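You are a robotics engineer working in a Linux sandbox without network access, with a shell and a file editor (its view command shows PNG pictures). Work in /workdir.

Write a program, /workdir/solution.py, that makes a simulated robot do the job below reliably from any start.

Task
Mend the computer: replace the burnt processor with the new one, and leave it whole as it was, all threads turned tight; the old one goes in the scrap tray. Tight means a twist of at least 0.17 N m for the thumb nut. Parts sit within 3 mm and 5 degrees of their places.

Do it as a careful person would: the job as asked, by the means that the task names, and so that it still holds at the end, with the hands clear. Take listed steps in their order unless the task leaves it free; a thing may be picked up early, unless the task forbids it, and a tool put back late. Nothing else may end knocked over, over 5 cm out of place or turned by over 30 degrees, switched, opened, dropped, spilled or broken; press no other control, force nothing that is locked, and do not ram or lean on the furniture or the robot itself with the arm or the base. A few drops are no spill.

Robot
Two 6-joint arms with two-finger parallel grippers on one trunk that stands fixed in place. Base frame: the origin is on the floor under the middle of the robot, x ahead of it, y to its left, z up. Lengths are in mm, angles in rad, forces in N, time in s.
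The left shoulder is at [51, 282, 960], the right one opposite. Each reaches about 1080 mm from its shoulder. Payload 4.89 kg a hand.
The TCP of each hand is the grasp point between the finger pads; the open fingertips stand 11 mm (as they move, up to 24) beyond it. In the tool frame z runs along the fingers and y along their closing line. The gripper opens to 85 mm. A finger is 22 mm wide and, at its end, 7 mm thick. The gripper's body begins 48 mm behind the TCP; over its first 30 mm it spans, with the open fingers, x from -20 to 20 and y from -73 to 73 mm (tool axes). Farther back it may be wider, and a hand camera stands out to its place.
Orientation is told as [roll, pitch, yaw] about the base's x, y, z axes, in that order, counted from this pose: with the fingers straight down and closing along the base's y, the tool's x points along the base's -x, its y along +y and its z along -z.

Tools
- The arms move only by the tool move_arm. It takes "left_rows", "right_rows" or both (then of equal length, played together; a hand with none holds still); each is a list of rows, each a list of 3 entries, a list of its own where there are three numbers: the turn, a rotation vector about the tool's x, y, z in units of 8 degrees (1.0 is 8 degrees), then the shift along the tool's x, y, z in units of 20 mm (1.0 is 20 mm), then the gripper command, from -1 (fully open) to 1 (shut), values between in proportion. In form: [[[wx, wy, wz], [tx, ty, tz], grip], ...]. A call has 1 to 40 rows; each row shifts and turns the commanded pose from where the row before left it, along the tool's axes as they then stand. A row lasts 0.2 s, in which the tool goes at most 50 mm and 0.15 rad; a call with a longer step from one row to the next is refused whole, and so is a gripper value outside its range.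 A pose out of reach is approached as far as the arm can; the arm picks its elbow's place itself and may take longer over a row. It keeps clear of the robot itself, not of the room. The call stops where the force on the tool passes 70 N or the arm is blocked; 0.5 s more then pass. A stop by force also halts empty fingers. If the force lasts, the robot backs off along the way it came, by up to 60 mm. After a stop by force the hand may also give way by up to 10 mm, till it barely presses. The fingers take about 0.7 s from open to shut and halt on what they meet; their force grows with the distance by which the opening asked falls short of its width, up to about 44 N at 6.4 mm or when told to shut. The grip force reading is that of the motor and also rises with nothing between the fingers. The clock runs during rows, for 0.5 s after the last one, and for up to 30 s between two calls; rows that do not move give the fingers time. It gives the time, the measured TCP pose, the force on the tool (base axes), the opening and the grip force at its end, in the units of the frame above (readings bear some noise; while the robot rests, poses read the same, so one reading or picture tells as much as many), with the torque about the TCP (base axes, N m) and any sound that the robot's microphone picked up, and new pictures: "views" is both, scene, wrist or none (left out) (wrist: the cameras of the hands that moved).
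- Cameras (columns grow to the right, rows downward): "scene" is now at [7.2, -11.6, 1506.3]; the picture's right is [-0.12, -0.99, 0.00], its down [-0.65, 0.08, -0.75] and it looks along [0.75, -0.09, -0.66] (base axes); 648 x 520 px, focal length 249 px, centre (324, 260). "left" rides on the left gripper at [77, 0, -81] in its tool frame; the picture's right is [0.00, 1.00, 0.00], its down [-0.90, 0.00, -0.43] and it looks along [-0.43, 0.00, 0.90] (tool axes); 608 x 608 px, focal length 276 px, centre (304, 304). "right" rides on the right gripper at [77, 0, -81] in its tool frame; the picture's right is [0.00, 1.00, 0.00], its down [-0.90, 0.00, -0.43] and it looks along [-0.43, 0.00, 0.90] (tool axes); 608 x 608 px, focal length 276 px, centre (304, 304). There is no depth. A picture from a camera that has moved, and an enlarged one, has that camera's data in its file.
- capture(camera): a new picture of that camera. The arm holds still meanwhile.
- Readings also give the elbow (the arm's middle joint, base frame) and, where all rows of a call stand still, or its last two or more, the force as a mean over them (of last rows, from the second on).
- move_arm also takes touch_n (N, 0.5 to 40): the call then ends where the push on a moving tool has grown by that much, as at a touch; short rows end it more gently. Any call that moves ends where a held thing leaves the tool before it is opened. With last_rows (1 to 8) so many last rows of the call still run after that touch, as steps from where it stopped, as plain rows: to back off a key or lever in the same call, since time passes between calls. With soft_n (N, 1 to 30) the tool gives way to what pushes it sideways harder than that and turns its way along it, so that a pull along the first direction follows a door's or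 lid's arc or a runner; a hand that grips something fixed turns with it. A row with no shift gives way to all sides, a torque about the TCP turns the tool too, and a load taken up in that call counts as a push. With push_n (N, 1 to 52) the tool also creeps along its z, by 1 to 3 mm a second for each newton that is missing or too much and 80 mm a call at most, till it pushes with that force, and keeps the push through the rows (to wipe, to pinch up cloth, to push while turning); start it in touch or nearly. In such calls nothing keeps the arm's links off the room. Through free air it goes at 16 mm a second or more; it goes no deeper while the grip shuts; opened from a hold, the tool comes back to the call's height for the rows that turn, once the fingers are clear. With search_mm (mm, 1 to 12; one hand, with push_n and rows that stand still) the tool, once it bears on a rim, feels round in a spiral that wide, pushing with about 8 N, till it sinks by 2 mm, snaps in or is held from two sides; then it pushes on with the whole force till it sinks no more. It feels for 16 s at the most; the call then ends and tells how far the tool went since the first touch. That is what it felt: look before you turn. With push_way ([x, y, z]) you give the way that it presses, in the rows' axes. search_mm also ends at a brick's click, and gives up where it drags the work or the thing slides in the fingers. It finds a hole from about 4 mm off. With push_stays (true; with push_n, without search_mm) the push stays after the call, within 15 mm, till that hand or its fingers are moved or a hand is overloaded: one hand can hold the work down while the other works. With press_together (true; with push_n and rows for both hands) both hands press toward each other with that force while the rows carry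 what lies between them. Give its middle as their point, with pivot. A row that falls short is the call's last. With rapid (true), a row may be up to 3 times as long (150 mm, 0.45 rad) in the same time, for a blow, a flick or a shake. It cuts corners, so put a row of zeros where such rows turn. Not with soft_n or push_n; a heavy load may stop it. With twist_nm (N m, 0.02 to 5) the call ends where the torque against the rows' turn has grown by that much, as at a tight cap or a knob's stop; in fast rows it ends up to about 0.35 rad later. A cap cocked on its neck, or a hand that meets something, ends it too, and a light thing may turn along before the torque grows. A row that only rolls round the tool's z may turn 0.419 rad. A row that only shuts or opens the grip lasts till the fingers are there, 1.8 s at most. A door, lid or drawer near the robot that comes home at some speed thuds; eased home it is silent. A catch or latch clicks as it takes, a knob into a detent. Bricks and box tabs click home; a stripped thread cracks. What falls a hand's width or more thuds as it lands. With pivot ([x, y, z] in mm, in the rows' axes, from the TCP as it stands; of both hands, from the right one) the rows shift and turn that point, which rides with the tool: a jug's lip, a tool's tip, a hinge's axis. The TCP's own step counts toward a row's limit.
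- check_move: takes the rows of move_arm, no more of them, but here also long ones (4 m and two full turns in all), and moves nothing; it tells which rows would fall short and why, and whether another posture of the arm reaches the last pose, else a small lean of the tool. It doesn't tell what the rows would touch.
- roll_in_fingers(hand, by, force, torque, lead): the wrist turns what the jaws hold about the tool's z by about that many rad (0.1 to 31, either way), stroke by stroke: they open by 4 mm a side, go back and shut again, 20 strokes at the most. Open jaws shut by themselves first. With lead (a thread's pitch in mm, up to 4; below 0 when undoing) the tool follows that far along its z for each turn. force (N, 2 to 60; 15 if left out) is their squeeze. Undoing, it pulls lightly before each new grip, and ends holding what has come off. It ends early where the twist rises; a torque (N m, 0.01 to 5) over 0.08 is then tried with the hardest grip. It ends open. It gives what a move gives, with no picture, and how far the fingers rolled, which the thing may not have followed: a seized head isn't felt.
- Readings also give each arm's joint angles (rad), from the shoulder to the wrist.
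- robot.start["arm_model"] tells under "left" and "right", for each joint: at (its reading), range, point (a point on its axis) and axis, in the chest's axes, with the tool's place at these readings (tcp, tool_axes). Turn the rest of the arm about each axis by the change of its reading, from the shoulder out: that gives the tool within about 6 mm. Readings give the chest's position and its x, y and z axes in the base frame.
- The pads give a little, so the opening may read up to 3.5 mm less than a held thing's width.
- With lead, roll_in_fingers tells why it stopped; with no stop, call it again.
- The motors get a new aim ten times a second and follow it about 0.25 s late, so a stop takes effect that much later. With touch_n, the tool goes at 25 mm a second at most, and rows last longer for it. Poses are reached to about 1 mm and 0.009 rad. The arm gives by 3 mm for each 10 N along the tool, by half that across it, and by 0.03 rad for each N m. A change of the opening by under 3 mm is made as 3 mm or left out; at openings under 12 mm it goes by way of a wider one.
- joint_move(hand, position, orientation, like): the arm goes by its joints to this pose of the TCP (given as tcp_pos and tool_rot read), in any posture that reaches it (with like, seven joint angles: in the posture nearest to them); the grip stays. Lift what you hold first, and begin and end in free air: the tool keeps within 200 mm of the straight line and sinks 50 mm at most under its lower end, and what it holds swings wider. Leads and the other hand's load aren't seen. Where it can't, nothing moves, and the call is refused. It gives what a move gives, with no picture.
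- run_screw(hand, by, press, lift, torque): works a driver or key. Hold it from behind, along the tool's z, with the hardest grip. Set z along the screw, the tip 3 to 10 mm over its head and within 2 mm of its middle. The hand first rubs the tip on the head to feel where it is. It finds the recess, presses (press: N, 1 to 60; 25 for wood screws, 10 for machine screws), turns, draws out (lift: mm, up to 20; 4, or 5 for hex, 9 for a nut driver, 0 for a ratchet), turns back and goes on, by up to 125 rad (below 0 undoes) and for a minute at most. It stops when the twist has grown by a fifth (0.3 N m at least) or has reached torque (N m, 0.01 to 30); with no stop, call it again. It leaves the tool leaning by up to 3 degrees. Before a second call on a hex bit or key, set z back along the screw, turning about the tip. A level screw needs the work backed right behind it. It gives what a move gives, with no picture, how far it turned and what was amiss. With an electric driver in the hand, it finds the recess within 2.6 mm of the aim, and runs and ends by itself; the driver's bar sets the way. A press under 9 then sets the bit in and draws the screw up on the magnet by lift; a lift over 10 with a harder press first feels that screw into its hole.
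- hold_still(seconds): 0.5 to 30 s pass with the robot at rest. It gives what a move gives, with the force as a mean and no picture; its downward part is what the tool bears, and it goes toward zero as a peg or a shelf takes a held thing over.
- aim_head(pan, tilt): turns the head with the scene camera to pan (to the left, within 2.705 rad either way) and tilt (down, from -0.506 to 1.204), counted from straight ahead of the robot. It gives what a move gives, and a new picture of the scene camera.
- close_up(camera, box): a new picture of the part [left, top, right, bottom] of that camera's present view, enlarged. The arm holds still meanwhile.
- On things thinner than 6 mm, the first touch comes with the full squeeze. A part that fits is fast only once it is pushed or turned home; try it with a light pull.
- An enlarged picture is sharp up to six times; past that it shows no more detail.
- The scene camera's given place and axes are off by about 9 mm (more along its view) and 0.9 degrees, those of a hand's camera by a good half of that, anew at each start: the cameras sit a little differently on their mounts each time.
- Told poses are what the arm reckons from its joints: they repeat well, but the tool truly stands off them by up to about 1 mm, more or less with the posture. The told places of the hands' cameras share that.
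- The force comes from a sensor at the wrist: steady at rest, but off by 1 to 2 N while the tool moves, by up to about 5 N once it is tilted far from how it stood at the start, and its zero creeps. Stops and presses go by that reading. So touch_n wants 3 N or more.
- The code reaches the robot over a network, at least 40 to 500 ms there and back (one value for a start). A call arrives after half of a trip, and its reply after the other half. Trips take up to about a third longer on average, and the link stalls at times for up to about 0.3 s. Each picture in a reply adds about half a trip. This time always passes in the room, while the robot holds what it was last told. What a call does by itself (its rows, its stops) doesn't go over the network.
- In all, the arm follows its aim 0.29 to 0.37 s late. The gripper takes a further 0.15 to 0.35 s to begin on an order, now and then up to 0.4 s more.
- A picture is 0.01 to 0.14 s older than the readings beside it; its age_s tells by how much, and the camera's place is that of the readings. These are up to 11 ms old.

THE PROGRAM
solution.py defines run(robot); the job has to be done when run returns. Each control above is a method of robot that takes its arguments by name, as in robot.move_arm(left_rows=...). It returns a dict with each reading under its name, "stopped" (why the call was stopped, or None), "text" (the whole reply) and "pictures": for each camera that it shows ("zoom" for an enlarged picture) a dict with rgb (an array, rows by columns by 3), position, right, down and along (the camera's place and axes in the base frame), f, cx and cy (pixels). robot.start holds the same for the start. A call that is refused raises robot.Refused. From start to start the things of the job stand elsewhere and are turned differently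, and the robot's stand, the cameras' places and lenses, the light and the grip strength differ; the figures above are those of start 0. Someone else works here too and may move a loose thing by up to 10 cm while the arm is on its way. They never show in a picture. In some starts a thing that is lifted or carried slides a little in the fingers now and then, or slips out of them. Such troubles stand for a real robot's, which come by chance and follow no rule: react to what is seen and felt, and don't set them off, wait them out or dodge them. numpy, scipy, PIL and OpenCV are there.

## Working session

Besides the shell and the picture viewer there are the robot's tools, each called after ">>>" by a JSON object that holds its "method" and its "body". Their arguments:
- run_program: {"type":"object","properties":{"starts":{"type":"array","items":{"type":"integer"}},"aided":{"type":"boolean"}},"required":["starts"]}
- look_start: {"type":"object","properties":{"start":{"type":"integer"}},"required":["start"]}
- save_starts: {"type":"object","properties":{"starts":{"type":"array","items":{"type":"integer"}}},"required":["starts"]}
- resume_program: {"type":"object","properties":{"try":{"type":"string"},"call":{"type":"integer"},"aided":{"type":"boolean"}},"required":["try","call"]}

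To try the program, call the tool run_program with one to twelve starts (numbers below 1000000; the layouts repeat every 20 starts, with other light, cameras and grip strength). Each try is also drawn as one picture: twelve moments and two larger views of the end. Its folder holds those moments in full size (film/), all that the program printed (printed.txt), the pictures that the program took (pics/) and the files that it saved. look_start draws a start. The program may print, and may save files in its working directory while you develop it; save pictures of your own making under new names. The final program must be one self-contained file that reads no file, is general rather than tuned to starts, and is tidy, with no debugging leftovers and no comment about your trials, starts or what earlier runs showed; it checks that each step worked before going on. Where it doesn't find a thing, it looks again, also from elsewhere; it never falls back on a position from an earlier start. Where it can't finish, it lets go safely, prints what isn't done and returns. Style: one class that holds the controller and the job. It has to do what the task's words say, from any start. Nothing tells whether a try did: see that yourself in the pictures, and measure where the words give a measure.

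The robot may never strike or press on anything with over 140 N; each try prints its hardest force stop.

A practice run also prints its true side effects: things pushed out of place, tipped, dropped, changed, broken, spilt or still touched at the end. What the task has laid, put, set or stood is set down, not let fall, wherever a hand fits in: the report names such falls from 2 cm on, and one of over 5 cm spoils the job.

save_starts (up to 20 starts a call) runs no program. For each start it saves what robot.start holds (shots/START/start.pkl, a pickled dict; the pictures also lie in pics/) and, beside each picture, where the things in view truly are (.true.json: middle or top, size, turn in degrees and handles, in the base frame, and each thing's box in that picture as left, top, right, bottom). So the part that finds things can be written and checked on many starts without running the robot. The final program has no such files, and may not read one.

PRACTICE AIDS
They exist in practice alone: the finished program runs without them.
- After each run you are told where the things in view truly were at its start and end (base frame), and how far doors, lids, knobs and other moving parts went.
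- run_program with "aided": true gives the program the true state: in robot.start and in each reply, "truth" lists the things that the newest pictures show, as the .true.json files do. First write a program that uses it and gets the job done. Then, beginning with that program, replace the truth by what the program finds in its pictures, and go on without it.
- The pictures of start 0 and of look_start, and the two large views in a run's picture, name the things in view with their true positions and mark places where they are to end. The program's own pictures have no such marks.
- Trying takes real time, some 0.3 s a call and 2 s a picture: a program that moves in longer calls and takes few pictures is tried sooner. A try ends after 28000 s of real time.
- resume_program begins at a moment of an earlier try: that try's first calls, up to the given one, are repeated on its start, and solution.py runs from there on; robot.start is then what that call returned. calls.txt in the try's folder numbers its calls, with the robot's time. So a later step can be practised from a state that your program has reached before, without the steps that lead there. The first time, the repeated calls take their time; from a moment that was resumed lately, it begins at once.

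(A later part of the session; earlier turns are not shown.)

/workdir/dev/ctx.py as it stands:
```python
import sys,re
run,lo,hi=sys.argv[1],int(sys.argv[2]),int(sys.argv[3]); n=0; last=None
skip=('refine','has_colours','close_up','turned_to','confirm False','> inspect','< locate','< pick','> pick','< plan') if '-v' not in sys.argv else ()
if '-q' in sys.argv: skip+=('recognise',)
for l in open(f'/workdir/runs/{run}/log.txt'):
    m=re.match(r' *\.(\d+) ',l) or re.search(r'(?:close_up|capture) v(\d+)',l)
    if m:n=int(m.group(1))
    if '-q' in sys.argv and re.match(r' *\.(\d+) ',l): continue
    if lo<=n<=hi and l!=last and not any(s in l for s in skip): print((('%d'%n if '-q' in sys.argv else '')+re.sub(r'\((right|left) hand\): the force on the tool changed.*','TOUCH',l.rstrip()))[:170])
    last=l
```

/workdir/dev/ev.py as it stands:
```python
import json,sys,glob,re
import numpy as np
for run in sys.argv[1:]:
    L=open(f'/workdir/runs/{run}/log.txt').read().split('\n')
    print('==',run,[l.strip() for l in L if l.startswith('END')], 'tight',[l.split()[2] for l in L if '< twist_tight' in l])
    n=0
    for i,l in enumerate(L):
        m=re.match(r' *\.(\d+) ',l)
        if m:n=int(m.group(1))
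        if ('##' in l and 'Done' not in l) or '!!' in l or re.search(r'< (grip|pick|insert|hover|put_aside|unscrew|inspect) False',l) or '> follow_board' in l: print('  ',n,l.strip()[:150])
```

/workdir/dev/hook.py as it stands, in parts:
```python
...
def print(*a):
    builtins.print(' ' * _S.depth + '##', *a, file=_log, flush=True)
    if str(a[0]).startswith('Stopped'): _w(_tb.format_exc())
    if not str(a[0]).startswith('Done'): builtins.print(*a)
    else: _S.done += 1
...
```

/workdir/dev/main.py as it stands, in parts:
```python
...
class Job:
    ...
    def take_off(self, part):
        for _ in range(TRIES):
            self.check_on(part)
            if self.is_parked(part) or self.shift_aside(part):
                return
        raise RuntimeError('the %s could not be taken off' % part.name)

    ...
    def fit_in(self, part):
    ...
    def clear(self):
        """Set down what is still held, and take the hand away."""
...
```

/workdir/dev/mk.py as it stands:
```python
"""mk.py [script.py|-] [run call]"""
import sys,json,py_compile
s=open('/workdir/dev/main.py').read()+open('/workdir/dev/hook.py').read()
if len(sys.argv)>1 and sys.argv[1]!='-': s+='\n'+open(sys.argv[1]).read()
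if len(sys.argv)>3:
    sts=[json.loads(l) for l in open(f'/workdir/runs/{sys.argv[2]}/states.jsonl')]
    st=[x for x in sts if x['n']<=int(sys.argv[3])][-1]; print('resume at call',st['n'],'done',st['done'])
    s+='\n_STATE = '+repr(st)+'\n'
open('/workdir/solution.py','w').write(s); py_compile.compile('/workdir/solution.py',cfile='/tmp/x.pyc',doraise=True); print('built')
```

>>> {"method": "run_program", "body": {"starts": [100,101,102,103,104,105,107,108,110,111,113,114]}}

```text
start 100: the program ran to its end; ended at 1306 s after 605 calls; force stops 0; side effects: none; picture: runs/028_start100/film.png
truly, at the start (base frame, mm): new processor middle [905.0, 50.0, 760.0], turned -90.0 degrees; copper cooler middle [755.0, -120.0, 798.0], turned -90.0 degrees; cooler fan middle [755.0, -120.0, 811.0], turned -90.0 degrees; clamp bar middle [755.0, -120.0, 821.0], turned -90.0 degrees; thumb nut middle [755.0, -78.0, 831.0], turned -90.0 degrees; thumb nut middle [755.0, -162.0, 831.0], turned -90.0 degrees; retro scrap top [915.0, -310.0, 753.0], turned -90.0 degrees; computer mainboard middle [780.0, -130.0, 791.0], turned -90.0 degrees; computer work board middle [815.0, -120.0, 748.0], turned -90.0 degrees
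truly, at the end (base frame, mm): new processor middle [754.0, -120.0, 776.0], turned -90.0 degrees; copper cooler middle [755.0, -120.0, 798.0], turned -90.0 degrees; cooler fan middle [755.0, -119.0, 811.0], turned -90.0 degrees; clamp bar middle [755.0, -120.0, 821.0], turned -90.0 degrees; thumb nut middle [755.0, -78.0, 831.0], turned 56.0 degrees; thumb nut middle [755.0, -162.0, 831.0], turned -40.0 degrees; burnt processor middle [914.0, -310.0, 756.0], turned 179.0 degrees; retro scrap top [915.0, -310.0, 753.0], turned -90.0 degrees
The second nut has slipped out of the fingers.
The clamp bar has slipped out of the fingers.
Looking for the second nut.

start 101: the program ran to its end; ended at 1008 s after 532 calls; force stops 0; side effects: none; picture: runs/028_start101/film.png
truly, at the start (base frame, mm): new processor middle [905.0, 150.0, 760.0], turned -90.0 degrees; copper cooler middle [755.0, -20.0, 798.0], turned -90.0 degrees; cooler fan middle [755.0, -20.0, 811.0], turned -90.0 degrees; clamp bar middle [755.0, -20.0, 821.0], turned -90.0 degrees; thumb nut middle [755.0, 22.0, 831.0], turned -90.0 degrees; thumb nut middle [755.0, -62.0, 831.0], turned -90.0 degrees; retro scrap top [915.0, -210.0, 753.0], turned -90.0 degrees; computer mainboard middle [780.0, -30.0, 791.0], turned -90.0 degrees; computer work board middle [815.0, -20.0, 748.0], turned -90.0 degrees
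truly, at the end (base frame, mm): new processor middle [755.0, -20.0, 776.0], turned -90.0 degrees; copper cooler middle [755.0, -20.0, 798.0], turned -90.0 degrees; cooler fan middle [754.0, -20.0, 811.0], turned -90.0 degrees; clamp bar middle [755.0, -20.0, 821.0], turned -90.0 degrees; thumb nut middle [755.0, 22.0, 831.0], turned 51.0 degrees; thumb nut middle [755.0, -62.0, 831.0], turned 49.0 degrees; burnt processor middle [914.0, -210.0, 756.0], turned -179.0 degrees; retro scrap top [915.0, -210.0, 753.0], turned -90.0 degrees

start 102: the program ran to its end; ended at 975 s after 533 calls; force stops 0; side effects: none; picture: runs/028_start102/film.png
truly, at the start (base frame, mm): new processor middle [905.0, 150.0, 760.0], turned -90.0 degrees; copper cooler middle [755.0, -20.0, 798.0], turned -90.0 degrees; cooler fan middle [755.0, -20.0, 811.0], turned -90.0 degrees; clamp bar middle [755.0, -20.0, 821.0], turned -90.0 degrees; thumb nut middle [755.0, 22.0, 831.0], turned -90.0 degrees; thumb nut middle [755.0, -62.0, 831.0], turned -90.0 degrees; retro scrap top [915.0, -210.0, 753.0], turned -90.0 degrees; scrap tray middle [915.0, -210.0, 760.0], turned -90.0 degrees; computer mainboard middle [780.0, -30.0, 791.0], turned -90.0 degrees
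truly, at the end (base frame, mm): new processor middle [755.0, -20.0, 776.0], turned -90.0 degrees; copper cooler middle [755.0, -20.0, 798.0], turned -90.0 degrees; cooler fan middle [756.0, -20.0, 811.0], turned -90.0 degrees; clamp bar middle [755.0, -19.0, 821.0], turned -90.0 degrees; thumb nut middle [755.0, 22.0, 831.0], turned 49.0 degrees; thumb nut middle [755.0, -62.0, 831.0], turned 50.0 degrees; burnt processor middle [915.0, -210.0, 756.0], turned 180.0 degrees; retro scrap top [915.0, -210.0, 753.0], turned -90.0 degrees

start 103: the program ran to its end; ended at 1065 s after 533 calls; force stops 0; side effects: none; picture: runs/028_start103/film.png
truly, at the start (base frame, mm): new processor middle [905.0, 150.0, 760.0], turned -90.0 degrees; copper cooler middle [755.0, -20.0, 798.0], turned -90.0 degrees; cooler fan middle [755.0, -20.0, 811.0], turned -90.0 degrees; clamp bar middle [755.0, -20.0, 821.0], turned -90.0 degrees; thumb nut middle [755.0, 22.0, 831.0], turned -90.0 degrees; thumb nut middle [755.0, -62.0, 831.0], turned -90.0 degrees; retro scrap top [915.0, -210.0, 753.0], turned -90.0 degrees
truly, at the end (base frame, mm): new processor middle [755.0, -20.0, 776.0], turned -90.0 degrees; copper cooler middle [755.0, -20.0, 798.0], turned -90.0 degrees; cooler fan middle [754.0, -19.0, 811.0], turned -90.0 degrees; clamp bar middle [755.0, -20.0, 821.0], turned -90.0 degrees; thumb nut middle [755.0, 22.0, 831.0], turned 54.0 degrees; thumb nut middle [755.0, -62.0, 831.0], turned 54.0 degrees; burnt processor middle [915.0, -210.0, 756.0], turned 179.0 degrees; retro scrap top [915.0, -210.0, 753.0], turned -90.0 degrees

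start 104: the program ran to its end; ended at 1169 s after 548 calls; force stops 0; side effects: none; picture: runs/028_start104/film.png
truly, at the start (base frame, mm): new processor middle [955.0, 200.0, 760.0], turned -90.0 degrees; copper cooler middle [805.0, 30.0, 798.0], turned -90.0 degrees; cooler fan middle [805.0, 30.0, 811.0], turned -90.0 degrees; clamp bar middle [805.0, 30.0, 821.0], turned -90.0 degrees; thumb nut middle [805.0, 72.0, 831.0], turned -90.0 degrees; thumb nut middle [805.0, -12.0, 831.0], turned -90.0 degrees; retro scrap top [965.0, -160.0, 753.0], turned -90.0 degrees
truly, at the end (base frame, mm): new processor middle [805.0, 30.0, 776.0], turned -90.0 degrees; copper cooler middle [804.0, 30.0, 798.0], turned -90.0 degrees; cooler fan middle [804.0, 30.0, 811.0], turned -90.0 degrees; clamp bar middle [804.0, 30.0, 821.0], turned -90.0 degrees; thumb nut middle [805.0, 72.0, 831.0], turned -38.0 degrees; thumb nut middle [805.0, -12.0, 831.0], turned 53.0 degrees; burnt processor middle [964.0, -160.0, 756.0], turned -180.0 degrees; retro scrap top [965.0, -160.0, 753.0], turned -90.0 degrees

start 105: the program ran to its end; ended at 1216 s after 570 calls; force stops 0; side effects: none; picture: runs/028_start105/film.png
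truly, at the start (base frame, mm): new processor middle [905.0, 250.0, 760.0], turned -90.0 degrees; copper cooler middle [755.0, 80.0, 798.0], turned -90.0 degrees; cooler fan middle [755.0, 80.0, 811.0], turned -90.0 degrees; clamp bar middle [755.0, 80.0, 821.0], turned -90.0 degrees; thumb nut middle [755.0, 122.0, 831.0], turned -90.0 degrees; thumb nut middle [755.0, 38.0, 831.0], turned -90.0 degrees; retro scrap top [915.0, -110.0, 753.0], turned -90.0 degrees; computer mainboard middle [780.0, 70.0, 791.0], turned -90.0 degrees; scrap tray middle [915.0, -110.0, 760.0], turned -90.0 degrees; computer work board middle [815.0, 80.0, 748.0], turned -90.0 degrees
truly, at the end (base frame, mm): new processor middle [754.0, 80.0, 776.0], turned -91.0 degrees; copper cooler middle [754.0, 80.0, 798.0], turned -91.0 degrees; cooler fan middle [754.0, 80.0, 811.0], turned -90.0 degrees; clamp bar middle [754.0, 80.0, 821.0], turned -91.0 degrees; thumb nut middle [754.0, 122.0, 831.0], turned 47.0 degrees; thumb nut middle [754.0, 38.0, 831.0], turned 179.0 degrees; burnt processor middle [915.0, -110.0, 756.0], turned -180.0 degrees; retro scrap top [915.0, -110.0, 753.0], turned -90.0 degrees
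The second nut has slipped out of the fingers.

start 107: the program ran to its end; ended at 1197 s after 542 calls; force stops 0; side effects: none; picture: runs/028_start107/film.png
truly, at the start (base frame, mm): new processor middle [905.0, 200.0, 760.0], turned -90.0 degrees; copper cooler middle [755.0, 30.0, 798.0], turned -90.0 degrees; cooler fan middle [755.0, 30.0, 811.0], turned -90.0 degrees; clamp bar middle [755.0, 30.0, 821.0], turned -90.0 degrees; thumb nut middle [755.0, 72.0, 831.0], turned -90.0 degrees; thumb nut middle [755.0, -12.0, 831.0], turned -90.0 degrees; retro scrap top [915.0, -160.0, 753.0], turned -90.0 degrees; computer mainboard middle [780.0, 20.0, 791.0], turned -90.0 degrees; computer work board middle [815.0, 30.0, 748.0], turned -90.0 degrees
truly, at the end (base frame, mm): new processor middle [755.0, 29.0, 776.0], turned -90.0 degrees; copper cooler middle [755.0, 29.0, 798.0], turned -90.0 degrees; cooler fan middle [755.0, 30.0, 811.0], turned -90.0 degrees; clamp bar middle [755.0, 30.0, 821.0], turned -90.0 degrees; thumb nut middle [755.0, 72.0, 831.0], turned 53.0 degrees; thumb nut middle [755.0, -12.0, 831.0], turned 39.0 degrees; burnt processor middle [916.0, -160.0, 756.0], turned 180.0 degrees; retro scrap top [915.0, -160.0, 753.0], turned -90.0 degrees

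start 108: the program ran to its end; ended at 1098 s after 532 calls; force stops 0; side effects: none; picture: runs/028_start108/film.png
truly, at the start (base frame, mm): new processor middle [905.0, 150.0, 760.0], turned -90.0 degrees; copper cooler middle [755.0, -20.0, 798.0], turned -90.0 degrees; cooler fan middle [755.0, -20.0, 811.0], turned -90.0 degrees; clamp bar middle [755.0, -20.0, 821.0], turned -90.0 degrees; thumb nut middle [755.0, 22.0, 831.0], turned -90.0 degrees; thumb nut middle [755.0, -62.0, 831.0], turned -90.0 degrees; retro scrap top [915.0, -210.0, 753.0], turned -90.0 degrees; computer mainboard middle [780.0, -30.0, 791.0], turned -90.0 degrees; computer work board middle [815.0, -20.0, 748.0], turned -90.0 degrees; scrap tray middle [915.0, -210.0, 760.0], turned -90.0 degrees
truly, at the end (base frame, mm): new processor middle [755.0, -19.0, 776.0], turned -90.0 degrees; copper cooler middle [755.0, -20.0, 798.0], turned -90.0 degrees; cooler fan middle [754.0, -20.0, 811.0], turned -90.0 degrees; clamp bar middle [755.0, -20.0, 821.0], turned -90.0 degrees; thumb nut middle [755.0, 22.0, 831.0], turned 53.0 degrees; thumb nut middle [755.0, -62.0, 831.0], turned -138.0 degrees; burnt processor middle [916.0, -209.0, 756.0], turned 179.0 degrees; retro scrap top [915.0, -210.0, 753.0], turned -90.0 degrees

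start 110: the program ran to its end; ended at 1138 s after 578 calls; force stops 0; side effects: none; picture: runs/028_start110/film.png
truly, at the start (base frame, mm): new processor middle [955.0, 200.0, 760.0], turned -90.0 degrees; copper cooler middle [805.0, 30.0, 798.0], turned -90.0 degrees; cooler fan middle [805.0, 30.0, 811.0], turned -90.0 degrees; clamp bar middle [805.0, 30.0, 821.0], turned -90.0 degrees; thumb nut middle [805.0, 72.0, 831.0], turned -90.0 degrees; thumb nut middle [805.0, -12.0, 831.0], turned -90.0 degrees; retro scrap top [965.0, -160.0, 753.0], turned -90.0 degrees; scrap tray middle [965.0, -160.0, 760.0], turned -90.0 degrees; computer mainboard middle [830.0, 20.0, 791.0], turned -90.0 degrees
truly, at the end (base frame, mm): new processor middle [805.0, 30.0, 776.0], turned -90.0 degrees; copper cooler middle [805.0, 30.0, 798.0], turned -90.0 degrees; cooler fan middle [804.0, 30.0, 811.0], turned -90.0 degrees; clamp bar middle [804.0, 30.0, 821.0], turned -90.0 degrees; thumb nut middle [804.0, 72.0, 831.0], turned -27.0 degrees; thumb nut middle [804.0, -12.0, 831.0], turned 53.0 degrees; burnt processor middle [964.0, -160.0, 756.0], turned 180.0 degrees; retro scrap top [965.0, -160.0, 753.0], turned -90.0 degrees
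The new processor has slipped out of the fingers.

start 111: the program ran to its end; ended at 1094 s after 562 calls; force stops 0; side effects: none; picture: runs/028_start111/film.png
truly, at the start (base frame, mm): new processor middle [955.0, 200.0, 760.0], turned -90.0 degrees; copper cooler middle [805.0, 30.0, 798.0], turned -90.0 degrees; cooler fan middle [805.0, 30.0, 811.0], turned -90.0 degrees; clamp bar middle [805.0, 30.0, 821.0], turned -90.0 degrees; thumb nut middle [805.0, 72.0, 831.0], turned -90.0 degrees; thumb nut middle [805.0, -12.0, 831.0], turned -90.0 degrees; retro scrap top [965.0, -160.0, 753.0], turned -90.0 degrees; computer mainboard middle [830.0, 20.0, 791.0], turned -90.0 degrees
truly, at the end (base frame, mm): new processor middle [805.0, 30.0, 776.0], turned -90.0 degrees; copper cooler middle [805.0, 30.0, 798.0], turned -90.0 degrees; cooler fan middle [804.0, 31.0, 811.0], turned -90.0 degrees; clamp bar middle [806.0, 30.0, 821.0], turned -90.0 degrees; thumb nut middle [805.0, 72.0, 831.0], turned 56.0 degrees; thumb nut middle [805.0, -12.0, 831.0], turned 53.0 degrees; burnt processor middle [964.0, -160.0, 756.0], turned -180.0 degrees; retro scrap top [965.0, -160.0, 753.0], turned -90.0 degrees

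start 113: the program ran to its end; ended at 1239 s after 628 calls; force stops 0; side effects: none; picture: runs/028_start113/film.png
truly, at the start (base frame, mm): new processor middle [905.0, 150.0, 760.0], turned -90.0 degrees; copper cooler middle [755.0, -20.0, 798.0], turned -90.0 degrees; cooler fan middle [755.0, -20.0, 811.0], turned -90.0 degrees; clamp bar middle [755.0, -20.0, 821.0], turned -90.0 degrees; thumb nut middle [755.0, 22.0, 831.0], turned -90.0 degrees; thumb nut middle [755.0, -62.0, 831.0], turned -90.0 degrees; retro scrap top [915.0, -210.0, 753.0], turned -90.0 degrees; scrap tray middle [915.0, -210.0, 760.0], turned -90.0 degrees; computer mainboard middle [780.0, -30.0, 791.0], turned -90.0 degrees; computer work board middle [815.0, -20.0, 748.0], turned -90.0 degrees
truly, at the end (base frame, mm): new processor middle [755.0, -20.0, 776.0], turned -90.0 degrees; copper cooler middle [756.0, -20.0, 798.0], turned -90.0 degrees; cooler fan middle [755.0, -20.0, 811.0], turned -90.0 degrees; clamp bar middle [755.0, -20.0, 821.0], turned -90.0 degrees; thumb nut middle [755.0, 22.0, 831.0], turned 37.0 degrees; thumb nut middle [755.0, -62.0, 831.0], turned -126.0 degrees; burnt processor middle [915.0, -211.0, 756.0], turned -179.0 degrees; retro scrap top [915.0, -210.0, 753.0], turned -90.0 degrees
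The new processor has slipped out of the fingers.
The cooler has slipped out of the fingers.
Looking for the fan.

start 114: the program ran to its end; ended at 1075 s after 537 calls; force stops 0; side effects: none; picture: runs/028_start114/film.png
truly, at the start (base frame, mm): new processor middle [905.0, 200.0, 760.0], turned -90.0 degrees; copper cooler middle [755.0, 30.0, 798.0], turned -90.0 degrees; cooler fan middle [755.0, 30.0, 811.0], turned -90.0 degrees; clamp bar middle [755.0, 30.0, 821.0], turned -90.0 degrees; thumb nut middle [755.0, 72.0, 831.0], turned -90.0 degrees; thumb nut middle [755.0, -12.0, 831.0], turned -90.0 degrees; retro scrap top [915.0, -160.0, 753.0], turned -90.0 degrees
truly, at the end (base frame, mm): new processor middle [755.0, 30.0, 776.0], turned -90.0 degrees; copper cooler middle [756.0, 30.0, 798.0], turned -90.0 degrees; cooler fan middle [756.0, 30.0, 811.0], turned -90.0 degrees; clamp bar middle [755.0, 30.0, 821.0], turned -90.0 degrees; thumb nut middle [755.0, 72.0, 831.0], turned 54.0 degrees; thumb nut middle [755.0, -12.0, 831.0], turned -33.0 degrees; burnt processor middle [915.0, -161.0, 756.0], turned 0.0 degrees; retro scrap top [915.0, -160.0, 753.0], turned -90.0 degrees
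```

```bash
cd /workdir; python3 dev/ev.py $(ls runs | grep ^028)
```

```text
== 028_start100 ['END t 1305.9 wall 1930.557141304016'] tight ['0.28', '0.30']
   114 ## The second nut has slipped out of the fingers.
   115 < hover False
   115 < put_aside False
   381 ## The clamp bar has slipped out of the fingers.
   382 < hover False
   382 < insert False
   467 < inspect False nut[-25.8 130.6 0.3 y0.0 l0.0,0.2]
   467 ## Looking for the second nut.
== 028_start101 ['END t 1008.4 wall 1613.791790008545'] tight ['0.29', '0.29']
== 028_start102 ['END t 975.0 wall 1555.646264076233'] tight ['0.29', '0.31']
   286 !! the left tool went since the first touch: [-0.5, 1.0, -5.2]
== 028_start103 ['END t 1064.9 wall 1647.6816589832306'] tight ['0.28', '0.28']
== 028_start104 ['END t 1168.8 wall 1736.3272671699524'] tight ['0.30', '0.28']
== 028_start105 ['END t 1216.3 wall 1871.071797132492'] tight ['0.32', '0.29']
   440 ## The second nut has slipped out of the fingers.
   441 < hover False
   441 < insert False
   461 !! the left tool went since the first touch: [-1.5, -0.3, -0.5]
== 028_start107 ['END t 1197.0 wall 1815.6815955638885'] tight ['0.28', '0.30']
== 028_start108 ['END t 1097.4 wall 1687.695660829544'] tight ['0.28', '0.28']
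== 028_start110 ['END t 1137.6 wall 1863.746176481247'] tight ['0.27', '0.31']
   304 ## The new processor has slipped out of the fingers.
   305 < hover False
   305 < insert False
   309 > follow_board
== 028_start111 ['END t 1093.5 wall 1745.9596273899078'] tight ['0.28', '0.28']
== 028_start113 ['END t 1239.3 wall 1898.5552818775177'] tight ['0.31', '0.27']
   286 ## The new processor has slipped out of the fingers.
   287 < hover False
   287 < insert False
   298 < grip False
   298 < pick False
   309 < grip False
   309 < pick False
   368 ## The cooler has slipped out of the fingers.
   369 < hover False
   369 < insert False
   399 < grip False
   399 < pick False
   404 < inspect False fan[5.1 -154.7 0.0 y0.0 l0.0,0.0]
   404 ## Looking for the fan.
   474 !! the left tool went since the first touch: [-0.9, 0.4, 0.1]
== 028_start114 ['END t 1075.1 wall 1744.6470203399658'] tight ['0.29', '0.28']
   383 !! the left tool went since the first touch: [-0.8, -0.1, -2.8]
```

View /workdir/runs/028_start113/film.png

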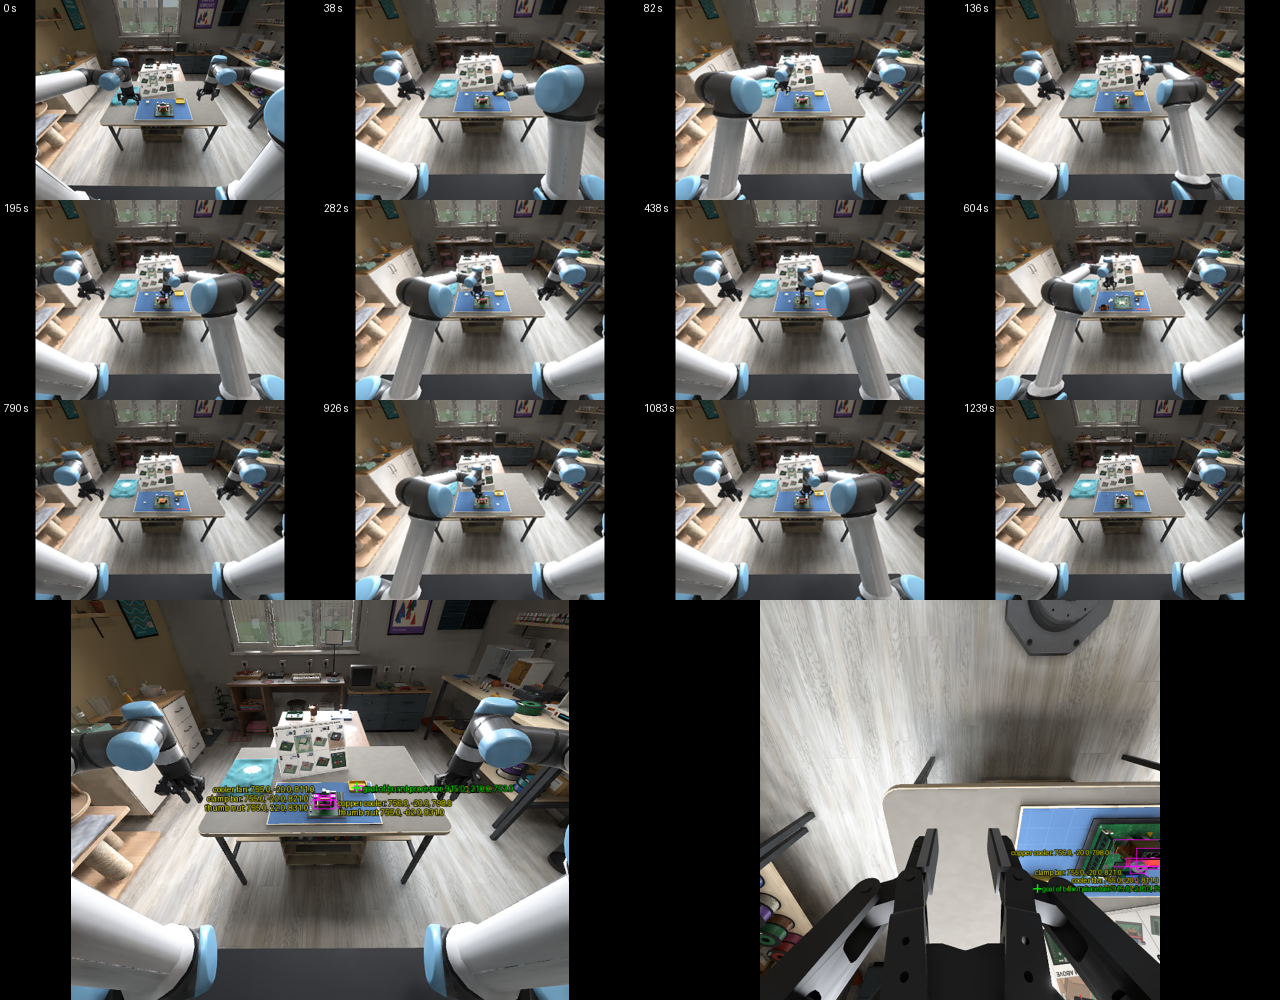

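```bash
cd /workdir; python3 dev/ctx.py 028_start113 280 330 -q | cut -c1-150; echo ...; python3 dev/ctx.py 028_start113 395 430 -q | cut -c1-150; echo; python3 dev/ctx.py 028_start100 455 490 -q | cut -c1-150
```

```text
281  < lower 0.28 at [91.1 170.3 28.2 y89.9 l0.3,-0.0] goal [90.4 170.1 27.9 y90.0 l0.0,0.0]
282 < grip True hold [-0.1 0.0 -20.2 y-89.9 l0.0,0.2]
283> insert
283 > hover [-59.7 0.2 24.2 y0.0 l0.0,0.0] 17.00
286  ## The new processor has slipped out of the fingers.
287 < hover False
287< insert False
287> locate new processor
292  < confirm True chip[4.5 113.3 0.0 y-26.0 l0.0,0.0]
292 < inspect True chip[4.5 113.3 0.0 y-26.0 l0.0,0.0]
292 > grip new processor left [0.0 0.0 19.9 y-90.0 l0.0,0.0] None
295  < confirm True chip[4.5 113.3 0.0 y-26.0 l0.0,0.0]
298  < lower 15.88 at [4.9 113.3 35.8 y-116.1 l0.1,0.2] goal [4.5 113.3 19.9 y-116.0 l0.0,0.0]
298 < grip False
298> locate new processor
303  < confirm True chip[4.6 113.2 0.0 y-26.1 l0.0,0.0]
303 < inspect True chip[4.6 113.2 0.0 y-26.1 l0.0,0.0]
303 > grip new processor left [0.0 0.0 19.9 y-90.0 l0.0,0.0] None
306  < confirm True chip[4.6 113.3 0.0 y-26.1 l0.0,0.0]
309  < lower 15.88 at [5.1 113.2 35.8 y-116.0 l0.2,0.2] goal [4.6 113.3 19.9 y-116.1 l0.0,0.0]
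309 < grip False
309> locate new processor
314  < confirm True chip[4.6 113.3 0.0 y-26.1 l0.0,0.0]
314 < inspect True chip[4.6 113.3 0.0 y-26.1 l0.0,0.0]
314> neighbours new processor
314< neighbours (first nut)
314> locate first nut
318  < confirm True nut[-25.0 130.1 0.0 y0.1 l0.0,0.0]
318 < inspect True nut[-25.0 130.1 0.0 y0.1 l0.0,0.0]
318 > grip first nut left [0.0 0.0 29.0 y-90.0 l0.0,0.0] None
321  < confirm True nut[-25.0 129.9 0.0 y0.1 l0.0,0.0]
323  < lower 0.02 at [-25.6 130.2 29.0 y-89.8 l0.2,-0.0] goal [-25.0 129.9 29.0 y-89.9 l0.0,0.0]
324 < grip True hold [-0.0 0.0 -30.2 y90.0 l-0.3,-0.1]
325> put_aside
325 > hover [-40.0 175.0 0.0 y0.0 l0.0,0.0] 17
329  < check_hold None hold [0.4 -0.1 -30.2 y90.0 l-0.3,-0.1] at [-40.3 174.8 17.3 y0.2 l0.1,0.3]
329 < hover True
329 > touch_down [-40.0 175.0 0.0 y0.0 l0.0,0.0]
...
397  < confirm True fan[5.1 -154.7 0.0 y0.0 l0.0,0.0]
397 < inspect True fan[5.1 -154.7 0.0 y0.0 l0.0,0.0]
397 > grip fan right [0.0 0.0 27.1 y90.0 l0.0,0.0] None
400 < grip False
400> locate fan
405 < inspect False fan[5.1 -154.7 0.0 y0.0 l0.0,0.0]
405 ## Looking for the fan.
405 > search fan gen 0.00 (0)
408  < capture v408
412   < confirm True fan[-28.3 -208.9 0.0 y2.0 l0.0,0.0]
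412  < inspect True fan[-28.3 -208.9 0.0 y2.0 l0.0,0.0]
412 < search True
412 > grip fan right [0.0 0.0 27.1 y90.0 l0.0,0.0] None
415  < confirm True fan[-28.3 -209.0 0.0 y2.0 l0.0,0.0]
417  < lower -0.07 at [-28.2 -208.9 27.0 y92.2 l-0.0,0.3] goal [-28.3 -209.0 27.1 y92.0 l0.0,0.0]
418 < grip True hold [-0.1 0.0 -27.3 y-90.2 l-0.3,-0.0]
419> insert
419 > hover [-59.7 0.5 55.8 y-0.3 l0.0,0.0] 16.00
423  < check_hold None hold [0.5 -0.1 -28.1 y-90.2 l-0.3,-0.3] at [-59.8 1.7 71.3 y0.0 l0.5,0.2]
423 < hover True
423 > touch_down [-59.7 0.5 55.8 y-0.3 l0.0,0.0]
425  < lower 3.67 at [-59.5 0.5 83.6 y90.2 l-0.3,0.6] goal [-59.6 0.1 79.9 y89.9 l-0.3,0.3]
425 < touch_down -0.33
425< insert True
426> locate fan

459< run_down None
459> locate first nut
464  < confirm True nut[-59.9 42.3 74.7 y-63.2 l0.0,0.0]
464 < inspect True nut[-59.9 42.3 74.7 y-63.2 l0.0,0.0]
464## Done: put back the first nut
464> locate second nut
468 < inspect False nut[-25.8 130.6 0.3 y0.0 l0.0,0.2]
468 ## Looking for the second nut.
468 > search second nut gen 0.00 (0)
471  < capture v471
476   < confirm True nut[27.2 210.7 0.0 y0.0 l0.0,0.0]
476  < inspect True nut[27.2 210.7 0.0 y0.0 l0.0,0.0]
476 < search True
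476 > grip second nut left [0.0 0.0 29.0 y-90.0 l0.0,0.0] None
479  < confirm True nut[27.2 210.5 0.0 y0.0 l0.0,0.0]
481  < lower -0.71 at [26.8 211.0 28.2 y-90.1 l0.0,0.2] goal [27.2 210.5 29.0 y-90.0 l0.0,0.0]
482 < grip True hold [0.5 0.0 -28.3 y90.1 l0.2,-0.0]
483> put_aside
483 > hover [-25.0 130.0 0.0 y0.0 l0.0,0.0] 17
487  < check_hold None hold [0.8 0.2 -28.2 y90.1 l0.2,-0.0] at [-25.0 129.8 16.4 y0.0 l0.0,0.0]
487 < hover True
487 > touch_down [-25.0 130.0 0.0 y0.0 l0.0,0.0]
489  < lower 4.06 at [-24.9 131.0 28.3 y-90.1 l0.0,0.2] goal [-25.1 130.8 24.2 y-90.1 l0.0,0.2]
489 < touch_down 0.06
490< put_aside True
490> locate second nut
```

```bash
cd /workdir; python3 dev/ctx.py 028_start105 432 475 | cut -c1-160 | grep -v recognise; python3 dev/ctx.py 028_start113 468 480 | cut -c1-160 | grep -v recognise
```

```text
  .432 t948 l n3  p[745.5, 225.4, 817.5] r[0.0, -0.002, -1.569] F[-0.2, -0.4, 1.2] Tz0.0 o36.1
  .433 t950 l n4 {'touch_n': 6} p[745.5, 225.1, 801.2] r[0.002, 0.0, -1.569] F[1.0, -0.1, 0.8] Tz0.01 o36.1
  < confirm True nut[-70.0 145.3 0.0 y-0.0 l0.0,0.0]
  .435 t952 l n2 {'touch_n': 6} p[745.5, 225.0, 798.6] r[0.002, 0.0, -1.569] F[1.0, -0.4, 1.1] Tz0.01 o36.1
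   .436 t955 l n9 {'touch_n': 4.0} p[745.9, 225.2, 778.0] r[0.002, 0.0, -1.569] F[0.2, 0.2, 1.4] Tz0.02 o36.1
  < lower 0.00 at [-69.2 145.1 29.0 y-89.9 l0.0,-0.1] goal [-70.0 145.3 29.0 y-90.0 l0.0,0.0]
  .437 t956 l n1  p[745.8, 225.2, 777.9] r[0.002, 0.0, -1.569] F[0.5, 0.4, 0.6] Tz0.03 o24.7
 < grip True hold [-0.2 0.0 -28.9 y89.9 l-0.1,-0.0]
 .438 t958 l n2 {'touch_n': 8.0} p[745.6, 225.1, 783.7] r[0.0, 0.0, -1.569] F[1.6, -0.5, 0.5] Tz-0.01 o24.7
> insert
 > hover [-59.8 -41.9 74.7 y-128.8 l0.0,0.0] 20.50
  .439 t959 l n2  p[745.8, 224.8, 822.6] r[0.002, 0.0, -1.569] F[0.3, -1.1, -0.3] Tz-0.01 o0.0 row 2 (left hand): the held thing left the tool; the commanded po
  .440 t960 l n1  p[745.8, 224.9, 822.4] r[0.002, 0.0, -1.569] F[0.3, -1.1, -0.3] Tz-0.01 o0.0
  ## The second nut has slipped out of the fingers.
  .441 t962 l n1  p[745.8, 224.8, 822.4] r[0.002, 0.0, -1.569] F[0.3, -1.4, -0.3] Tz-0.01 o36.1
 < hover False
< insert False
> locate second nut
  .442 t964 l n2  p[745.9, 225.0, 843.4] r[0.002, -0.002, -1.569] F[1.0, -0.5, 0.4] Tz-0.01 o36.1
  .443 t965 l n4  p[745.5, 198.6, 907.2] r[0.002, 0.0, -1.569] F[0.9, -0.7, 0.3] Tz0.0 o36.1
  .445 t972 l n23  p[746.3, 252.3, 864.2] r[0.0, 0.002, 1.573] F[0.5, -0.3, 1.0] Tz-0.01 o36.1
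  < confirm True nut[-68.7 145.5 0.0 y-0.0 l0.0,0.0]
 < inspect True nut[-68.7 145.5 0.0 y-0.0 l0.0,0.0]
 > grip second nut left [0.0 0.0 29.0 y120.0 l0.0,0.0] None
  .447 t976 l n4  p[746.1, 226.0, 816.0] r[-0.002, 0.002, 2.096] F[0.8, -1.0, 1.3] Tz0.01 o36.1
  .448 t978 l n4 {'touch_n': 6} p[746.0, 226.1, 801.3] r[-0.002, 0.002, 2.094] F[1.2, -0.7, 0.9] Tz0.03 o36.1
  < confirm True nut[-68.8 145.5 0.0 y-0.0 l0.0,0.0]
  .450 t980 l n2 {'touch_n': 6} p[746.3, 226.2, 798.4] r[-0.002, 0.002, 2.094] F[1.3, -0.5, 0.9] Tz0.01 o36.1
   .451 t983 l n9 {'touch_n': 4.0} p[746.3, 225.5, 777.3] r[-0.002, 0.002, 2.094] F[1.0, -0.9, 0.6] Tz0.0 o36.1
  < lower -0.70 at [-68.8 145.4 28.3 y120.0 l-0.0,-0.1] goal [-68.8 145.5 29.0 y120.0 l0.0,0.0]
  .452 t984 l n1  p[746.2, 225.5, 777.3] r[-0.002, 0.002, 2.094] F[1.1, -1.5, 0.9] Tz-0.01 o23.9
 < grip True hold [0.0 0.0 -28.3 y-120.0 l0.1,-0.1]
 .453 t986 l n2 {'touch_n': 8.0} p[745.9, 225.4, 782.9] r[-0.002, 0.002, 2.094] F[1.8, -0.4, 0.2] Tz-0.01 o23.9
> insert
 > hover [-59.8 -41.9 74.7 y21.3 l0.0,0.0] 20.50
  .454 t987 l n2  p[745.9, 225.5, 822.8] r[-0.002, 0.002, 2.094] F[1.4, 0.2, 0.9] Tz0.0 o23.9
  .455 t990 l n8  p[755.7, 38.0, 875.1] r[0.0, 0.0, 2.47] F[1.2, 0.3, 0.9] Tz-0.01 o23.6
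  .456 t991 l n1 {'touch_n': 6} p[755.6, 38.1, 873.0] r[0.0, 0.0, 2.468] F[0.7, 0.0, 0.9] Tz0.01 o23.6
  < check_hold None hold [0.4 -0.1 -26.3 y-120.0 l0.0,0.4] at [-59.8 -41.6 97.7 y21.4 l-0.3,-0.2]
 < hover True
 > touch_down [-59.8 -41.9 74.7 y21.3 l0.0,0.0]
  .458 t993 l n2 {'touch_n': 6} p[755.8, 38.1, 870.0] r[0.0, 0.0, 2.468] F[0.9, 0.0, 0.4] Tz0.0 o23.6
   .459 t995 l n10 {'touch_n': 4.5} p[756.3, 38.0, 858.9] r[0.0, 0.0, 2.468] F[0.1, -1.2, 2.3] Tz0.02 o23.6 row 8 TOUCH
   .460 t997 l n6 {'touch_n': 4.5} p[756.1, 38.0, 858.7] r[0.0, 0.0, 2.468] F[-0.1, -0.5, 2.3] Tz0.02 o23.6 row 3 TOUCH
  < lower 12.69 at [-59.0 -42.1 109.6 y141.4 l0.0,0.1] goal [-59.5 -42.3 97.0 y141.3 l0.3,0.3]
 < touch_down 8.69
 > feel_in [-59.8 -41.9 74.7 y21.3 l0.0,0.0]
  .461 t1009 l n2 {'push_n': 5, 'search_mm': 2.5} p[754.3, 37.6, 855.2] r[-0.004, -0.008, 2.463] F[0.8, -0.8, 1.0] Tz0.01 o23.6 row 2 (left hand): it sank and b
  !! the left tool went since the first touch: [-1.5, -0.3, -0.5]
 < feel_in 5.19
< insert True
> run_down
 .462 t1010 l n1  p[754.3, 37.6, 855.2] r[-0.004, -0.007, 2.461] F[0.9, -0.3, 3.3] Tz-0.01 o23.6
 .463 t1014 l n14 {'twist_nm': 0.1} p[754.1, 37.8, 854.3] r[-0.001, 0.0, -3.14] F[0.6, -0.3, 3.7] Tz0.05 o23.6
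 .464 t1016 l n4 {'touch_n': 6} p[754.1, 37.8, 854.3] r[-0.002, 0.0, -3.136] F[0.3, -0.4, 0.2] Tz0.01 o23.6 row 4 TOUCH
 .465 t1017 l n1  p[754.1, 37.8, 854.3] r[-0.002, 0.0, -3.136] F[0.6, -0.3, 0.7] Tz0.02 o23.6
 .466 t1019 l n1  p[754.1, 37.8, 854.3] r[-0.002, 0.0, -3.136] F[0.9, -0.5, 1.0] Tz0.03 o35.7
 .467 t1020 l n1  p[754.1, 37.8, 854.3] r[-0.002, 0.0, -3.136] F[0.7, -0.4, 1.0] Tz0.03 o35.7
 .468 t1024 l n14  p[754.3, 37.9, 854.1] r[0.0, -0.005, 2.464] F[1.0, -0.1, 0.9] Tz0.0 o35.7
 .469 t1025 l n1  p[754.1, 37.7, 854.0] r[0.002, -0.005, 2.464] F[0.2, -1.6, 1.0] Tz0.02 o23.9
 .470 t1029 l n14 {'twist_nm': 0.1} p[754.3, 37.7, 853.3] r[-0.006, -0.002, -3.138] F[0.8, -0.5, 0.8] Tz0.03 o23.9
 .471 t1031 l n1  p[754.1, 37.6, 854.1] r[-0.007, -0.002, -3.138] F[1.5, -0.3, 0.3] Tz0.0 o35.7
 .472 t1032 l n1  p[754.0, 37.7, 853.1] r[-0.007, -0.002, -3.138] F[1.3, -0.3, 0.9] Tz-0.02 o35.7
 .473 t1036 l n15  p[754.0, 37.8, 853.1] r[-0.002, -0.007, 2.463] F[1.1, 0.3, 1.7] Tz0.0 o35.7
 .474 t1038 l n1  p[754.0, 37.7, 853.2] r[0.0, -0.005, 2.462] F[0.0, -0.9, 1.5] Tz0.01 o23.9
 .475 t1041 l n14 {'twist_nm': 0.1} p[753.9, 37.7, 852.5] r[-0.005, -0.002, -3.134] F[0.5, 0.0, 1.5] Tz0.04 o23.9
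  .468 t920 l n29  p[754.6, 21.3, 873.5] r[0.0, -0.003, 2.442] F[0.6, -0.2, -0.1] Tz0.0 o25.2
  .469 t921 l n1 {'touch_n': 6} p[754.7, 21.5, 871.9] r[0.002, -0.003, 2.44] F[0.5, -0.1, 0.1] Tz-0.01 o25.2
  < check_hold None hold [0.6 -0.1 -28.1 y90.2 l-0.0,0.1] at [-60.6 41.9 95.4 y-130.0 l-0.0,0.2]
 < hover True
 > touch_down [-59.7 42.2 74.7 y-129.5 l0.0,0.0]
  .471 t923 l n2 {'touch_n': 6} p[756.6, 21.5, 869.1] r[0.001, -0.003, 2.449] F[0.8, -0.9, 0.1] Tz0.02 o25.2
   .472 t925 l n9 {'touch_n': 4.5} p[755.9, 21.4, 858.9] r[0.0, -0.003, 2.449] F[-1.0, 0.3, -0.3] Tz-0.01 o24.8 row 7 TOUCH
   .473 t926 l n5 {'touch_n': 4.5} p[756.4, 21.5, 859.7] r[0.001, -0.003, 2.449] F[0.4, -0.8, -0.3] Tz-0.02 o24.8 row 3 TOUCH
  < lower 12.45 at [-58.4 41.5 111.3 y140.3 l0.1,0.2] goal [-59.3 41.8 98.8 y140.3 l0.0,0.0]
 < touch_down 8.45
 > feel_in [-59.7 42.2 74.7 y-129.5 l0.0,0.0]
  .474 t931 l n2 {'push_n': 5, 'search_mm': 2.5} p[755.4, 21.9, 856.9] r[-0.003, 0.009, 2.458] F[1.2, -0.9, 1.3] Tz-0.02 o24.8 row 2 (left hand): it sank and be
  !! the left tool went since the first touch: [-0.9, 0.4, 0.1]
 < feel_in 5.65
< insert True
> run_down
 .475 t932 l n1  p[755.4, 21.9, 856.9] r[-0.003, 0.009, 2.458] F[0.9, -1.1, 2.4] Tz-0.02 o24.8
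 .476 t938 l n15 {'twist_nm': 0.1} p[755.7, 22.2, 855.7] r[0.005, 0.007, 3.126] F[4.3, -1.2, 0.0] Tz0.02 o24.8
 .477 t939 l n4 {'touch_n': 6} p[755.7, 22.2, 855.7] r[0.009, 0.007, 3.128] F[1.4, -0.5, -0.9] Tz-0.03 o24.8 row 4 TOUCH
 .478 t940 l n1  p[755.7, 22.1, 855.7] r[0.005, 0.007, 3.129] F[0.1, 0.1, 0.0] Tz-0.01 o24.8
 .479 t942 l n1  p[754.7, 22.1, 855.8] r[0.005, 0.007, 3.129] F[0.3, -0.6, 0.3] Tz0.0 o36.0
 .480 t943 l n1  p[754.7, 22.1, 855.8] r[0.005, 0.007, 3.129] F[0.3, -0.8, 0.6] Tz0.0 o36.0
```

```bash
cd /workdir; python3 dev/ctx.py 025_start31 205 235 -q | cut -c1-150 | head -30; cat > dev/s_cool.py <<'EOF'
def _script(j):
    c = j.stack[0]
    j.take_off(c)
    print('off')
    j.fit_in(c)
    print('in')
    j.clear()
EOF
python3 - <<'EOF'
import json
print([ (s['n'],s['done']) for s in map(json.loads,open('/workdir/runs/025_start31/states.jsonl'))][-8:])
EOF
```

```text
207  < check_hold None hold [0.7 0.1 -27.9 y-90.0 l0.0,0.0] at [-11.4 236.4 17.6 y0.5 l0.4,0.0]TRUE[-11.4 236.0 18..31 y0 t0]
207 < hover True
207 > touch_down [-10.0 235.0 0.0 y0.0 l0.0,0.0]
209  < lower 3.53 at [-10.1 234.1 27.4 y89.9 l-0.1,-0.0] goal [-9.9 234.3 23.9 y90.0 l0.0,-0.0]
209 < touch_down -0.47
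210< put_aside True
210## Done: take off the fan
210> locate cooler
215  < confirm True cooler[-60.2 -0.0 30.3 y-0.0 l0.0,0.0]TRUE[-60.4 0.0 30..69 y0 t0]
215 < inspect True cooler[-60.2 -0.0 30.3 y-0.0 l0.0,0.0]TRUE[-60.4 0.0 30..69 y0 t0]
215 > grip cooler right [0.0 0.0 30.7 y90.0 l0.0,0.0] None
219  < confirm True cooler[-60.3 -0.0 30.3 y0.0 l0.0,0.0]TRUE[-60.4 0.0 30..69 y0 t0]
221  < lower -0.91 at [-59.7 -0.0 60.1 y90.2 l-0.2,-0.1] goal [-60.3 -0.0 61.0 y90.0 l0.0,0.0]
222 < grip True hold [0.1 0.0 -29.9 y-90.2 l0.1,-0.2]
223> put_aside
223 > hover [-55.0 -185.0 0.0 y0.0 l0.0,0.0] 17
226  !! heard: thud, thud
226  ## The cooler has slipped out of the fingers.
227 < hover False
227< put_aside False
227> locate cooler
232 < inspect False cooler[-54.6 -162.7 53.5 y0.4 l-0.2,-0.1]TRUE[-138.4 -155.0 0..56 y124 t90]
232 ## Looking for the cooler.
232 > search cooler gen 0.01 (0)
234  < capture v234
[(62, 1), (116, 2), (173, 3), (191, 4), (210, 5), (227, 5)]
```

```bash
cd /workdir; python3 dev/mk.py dev/s_cool.py 025_start31 227
```

```text
resume at call 227 done 5
built
```

>>> {"method": "resume_program", "body": {"try": "025_start31", "call": 227, "aided": true}}

```text
start 31: the program ran to its end; ended at 574 s after 56 calls; force stops 0; side effects: retro nut1 on the floor; picture: runs/029_start31/film.png
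truly, at the start (base frame, mm): new processor middle [955.0, 200.0, 760.0], turned -90.0 degrees; copper cooler middle [805.0, 30.0, 798.0], turned -90.0 degrees; cooler fan middle [805.0, 30.0, 811.0], turned -90.0 degrees; clamp bar middle [805.0, 30.0, 821.0], turned -90.0 degrees; thumb nut middle [805.0, 72.0, 831.0], turned -90.0 degrees; thumb nut middle [805.0, -12.0, 831.0], turned -90.0 degrees; retro scrap top [965.0, -160.0, 753.0], turned -90.0 degrees
truly, at the end (base frame, mm): new processor middle [955.0, 200.0, 760.0], turned -90.0 degrees; copper cooler middle [805.0, 29.0, 798.0], turned 90.0 degrees; cooler fan middle [854.0, 264.0, 755.0], turned -90.0 degrees; clamp bar middle [793.0, 190.0, 752.0], turned -90.0 degrees; thumb nut middle [735.0, 160.0, 756.0], turned -147.0 degrees; thumb nut middle [510.0, -158.0, 7.0], turned -29.0 degrees; retro scrap top [965.0, -160.0, 753.0], turned -90.0 degrees
Looking for the cooler.
off
in
```

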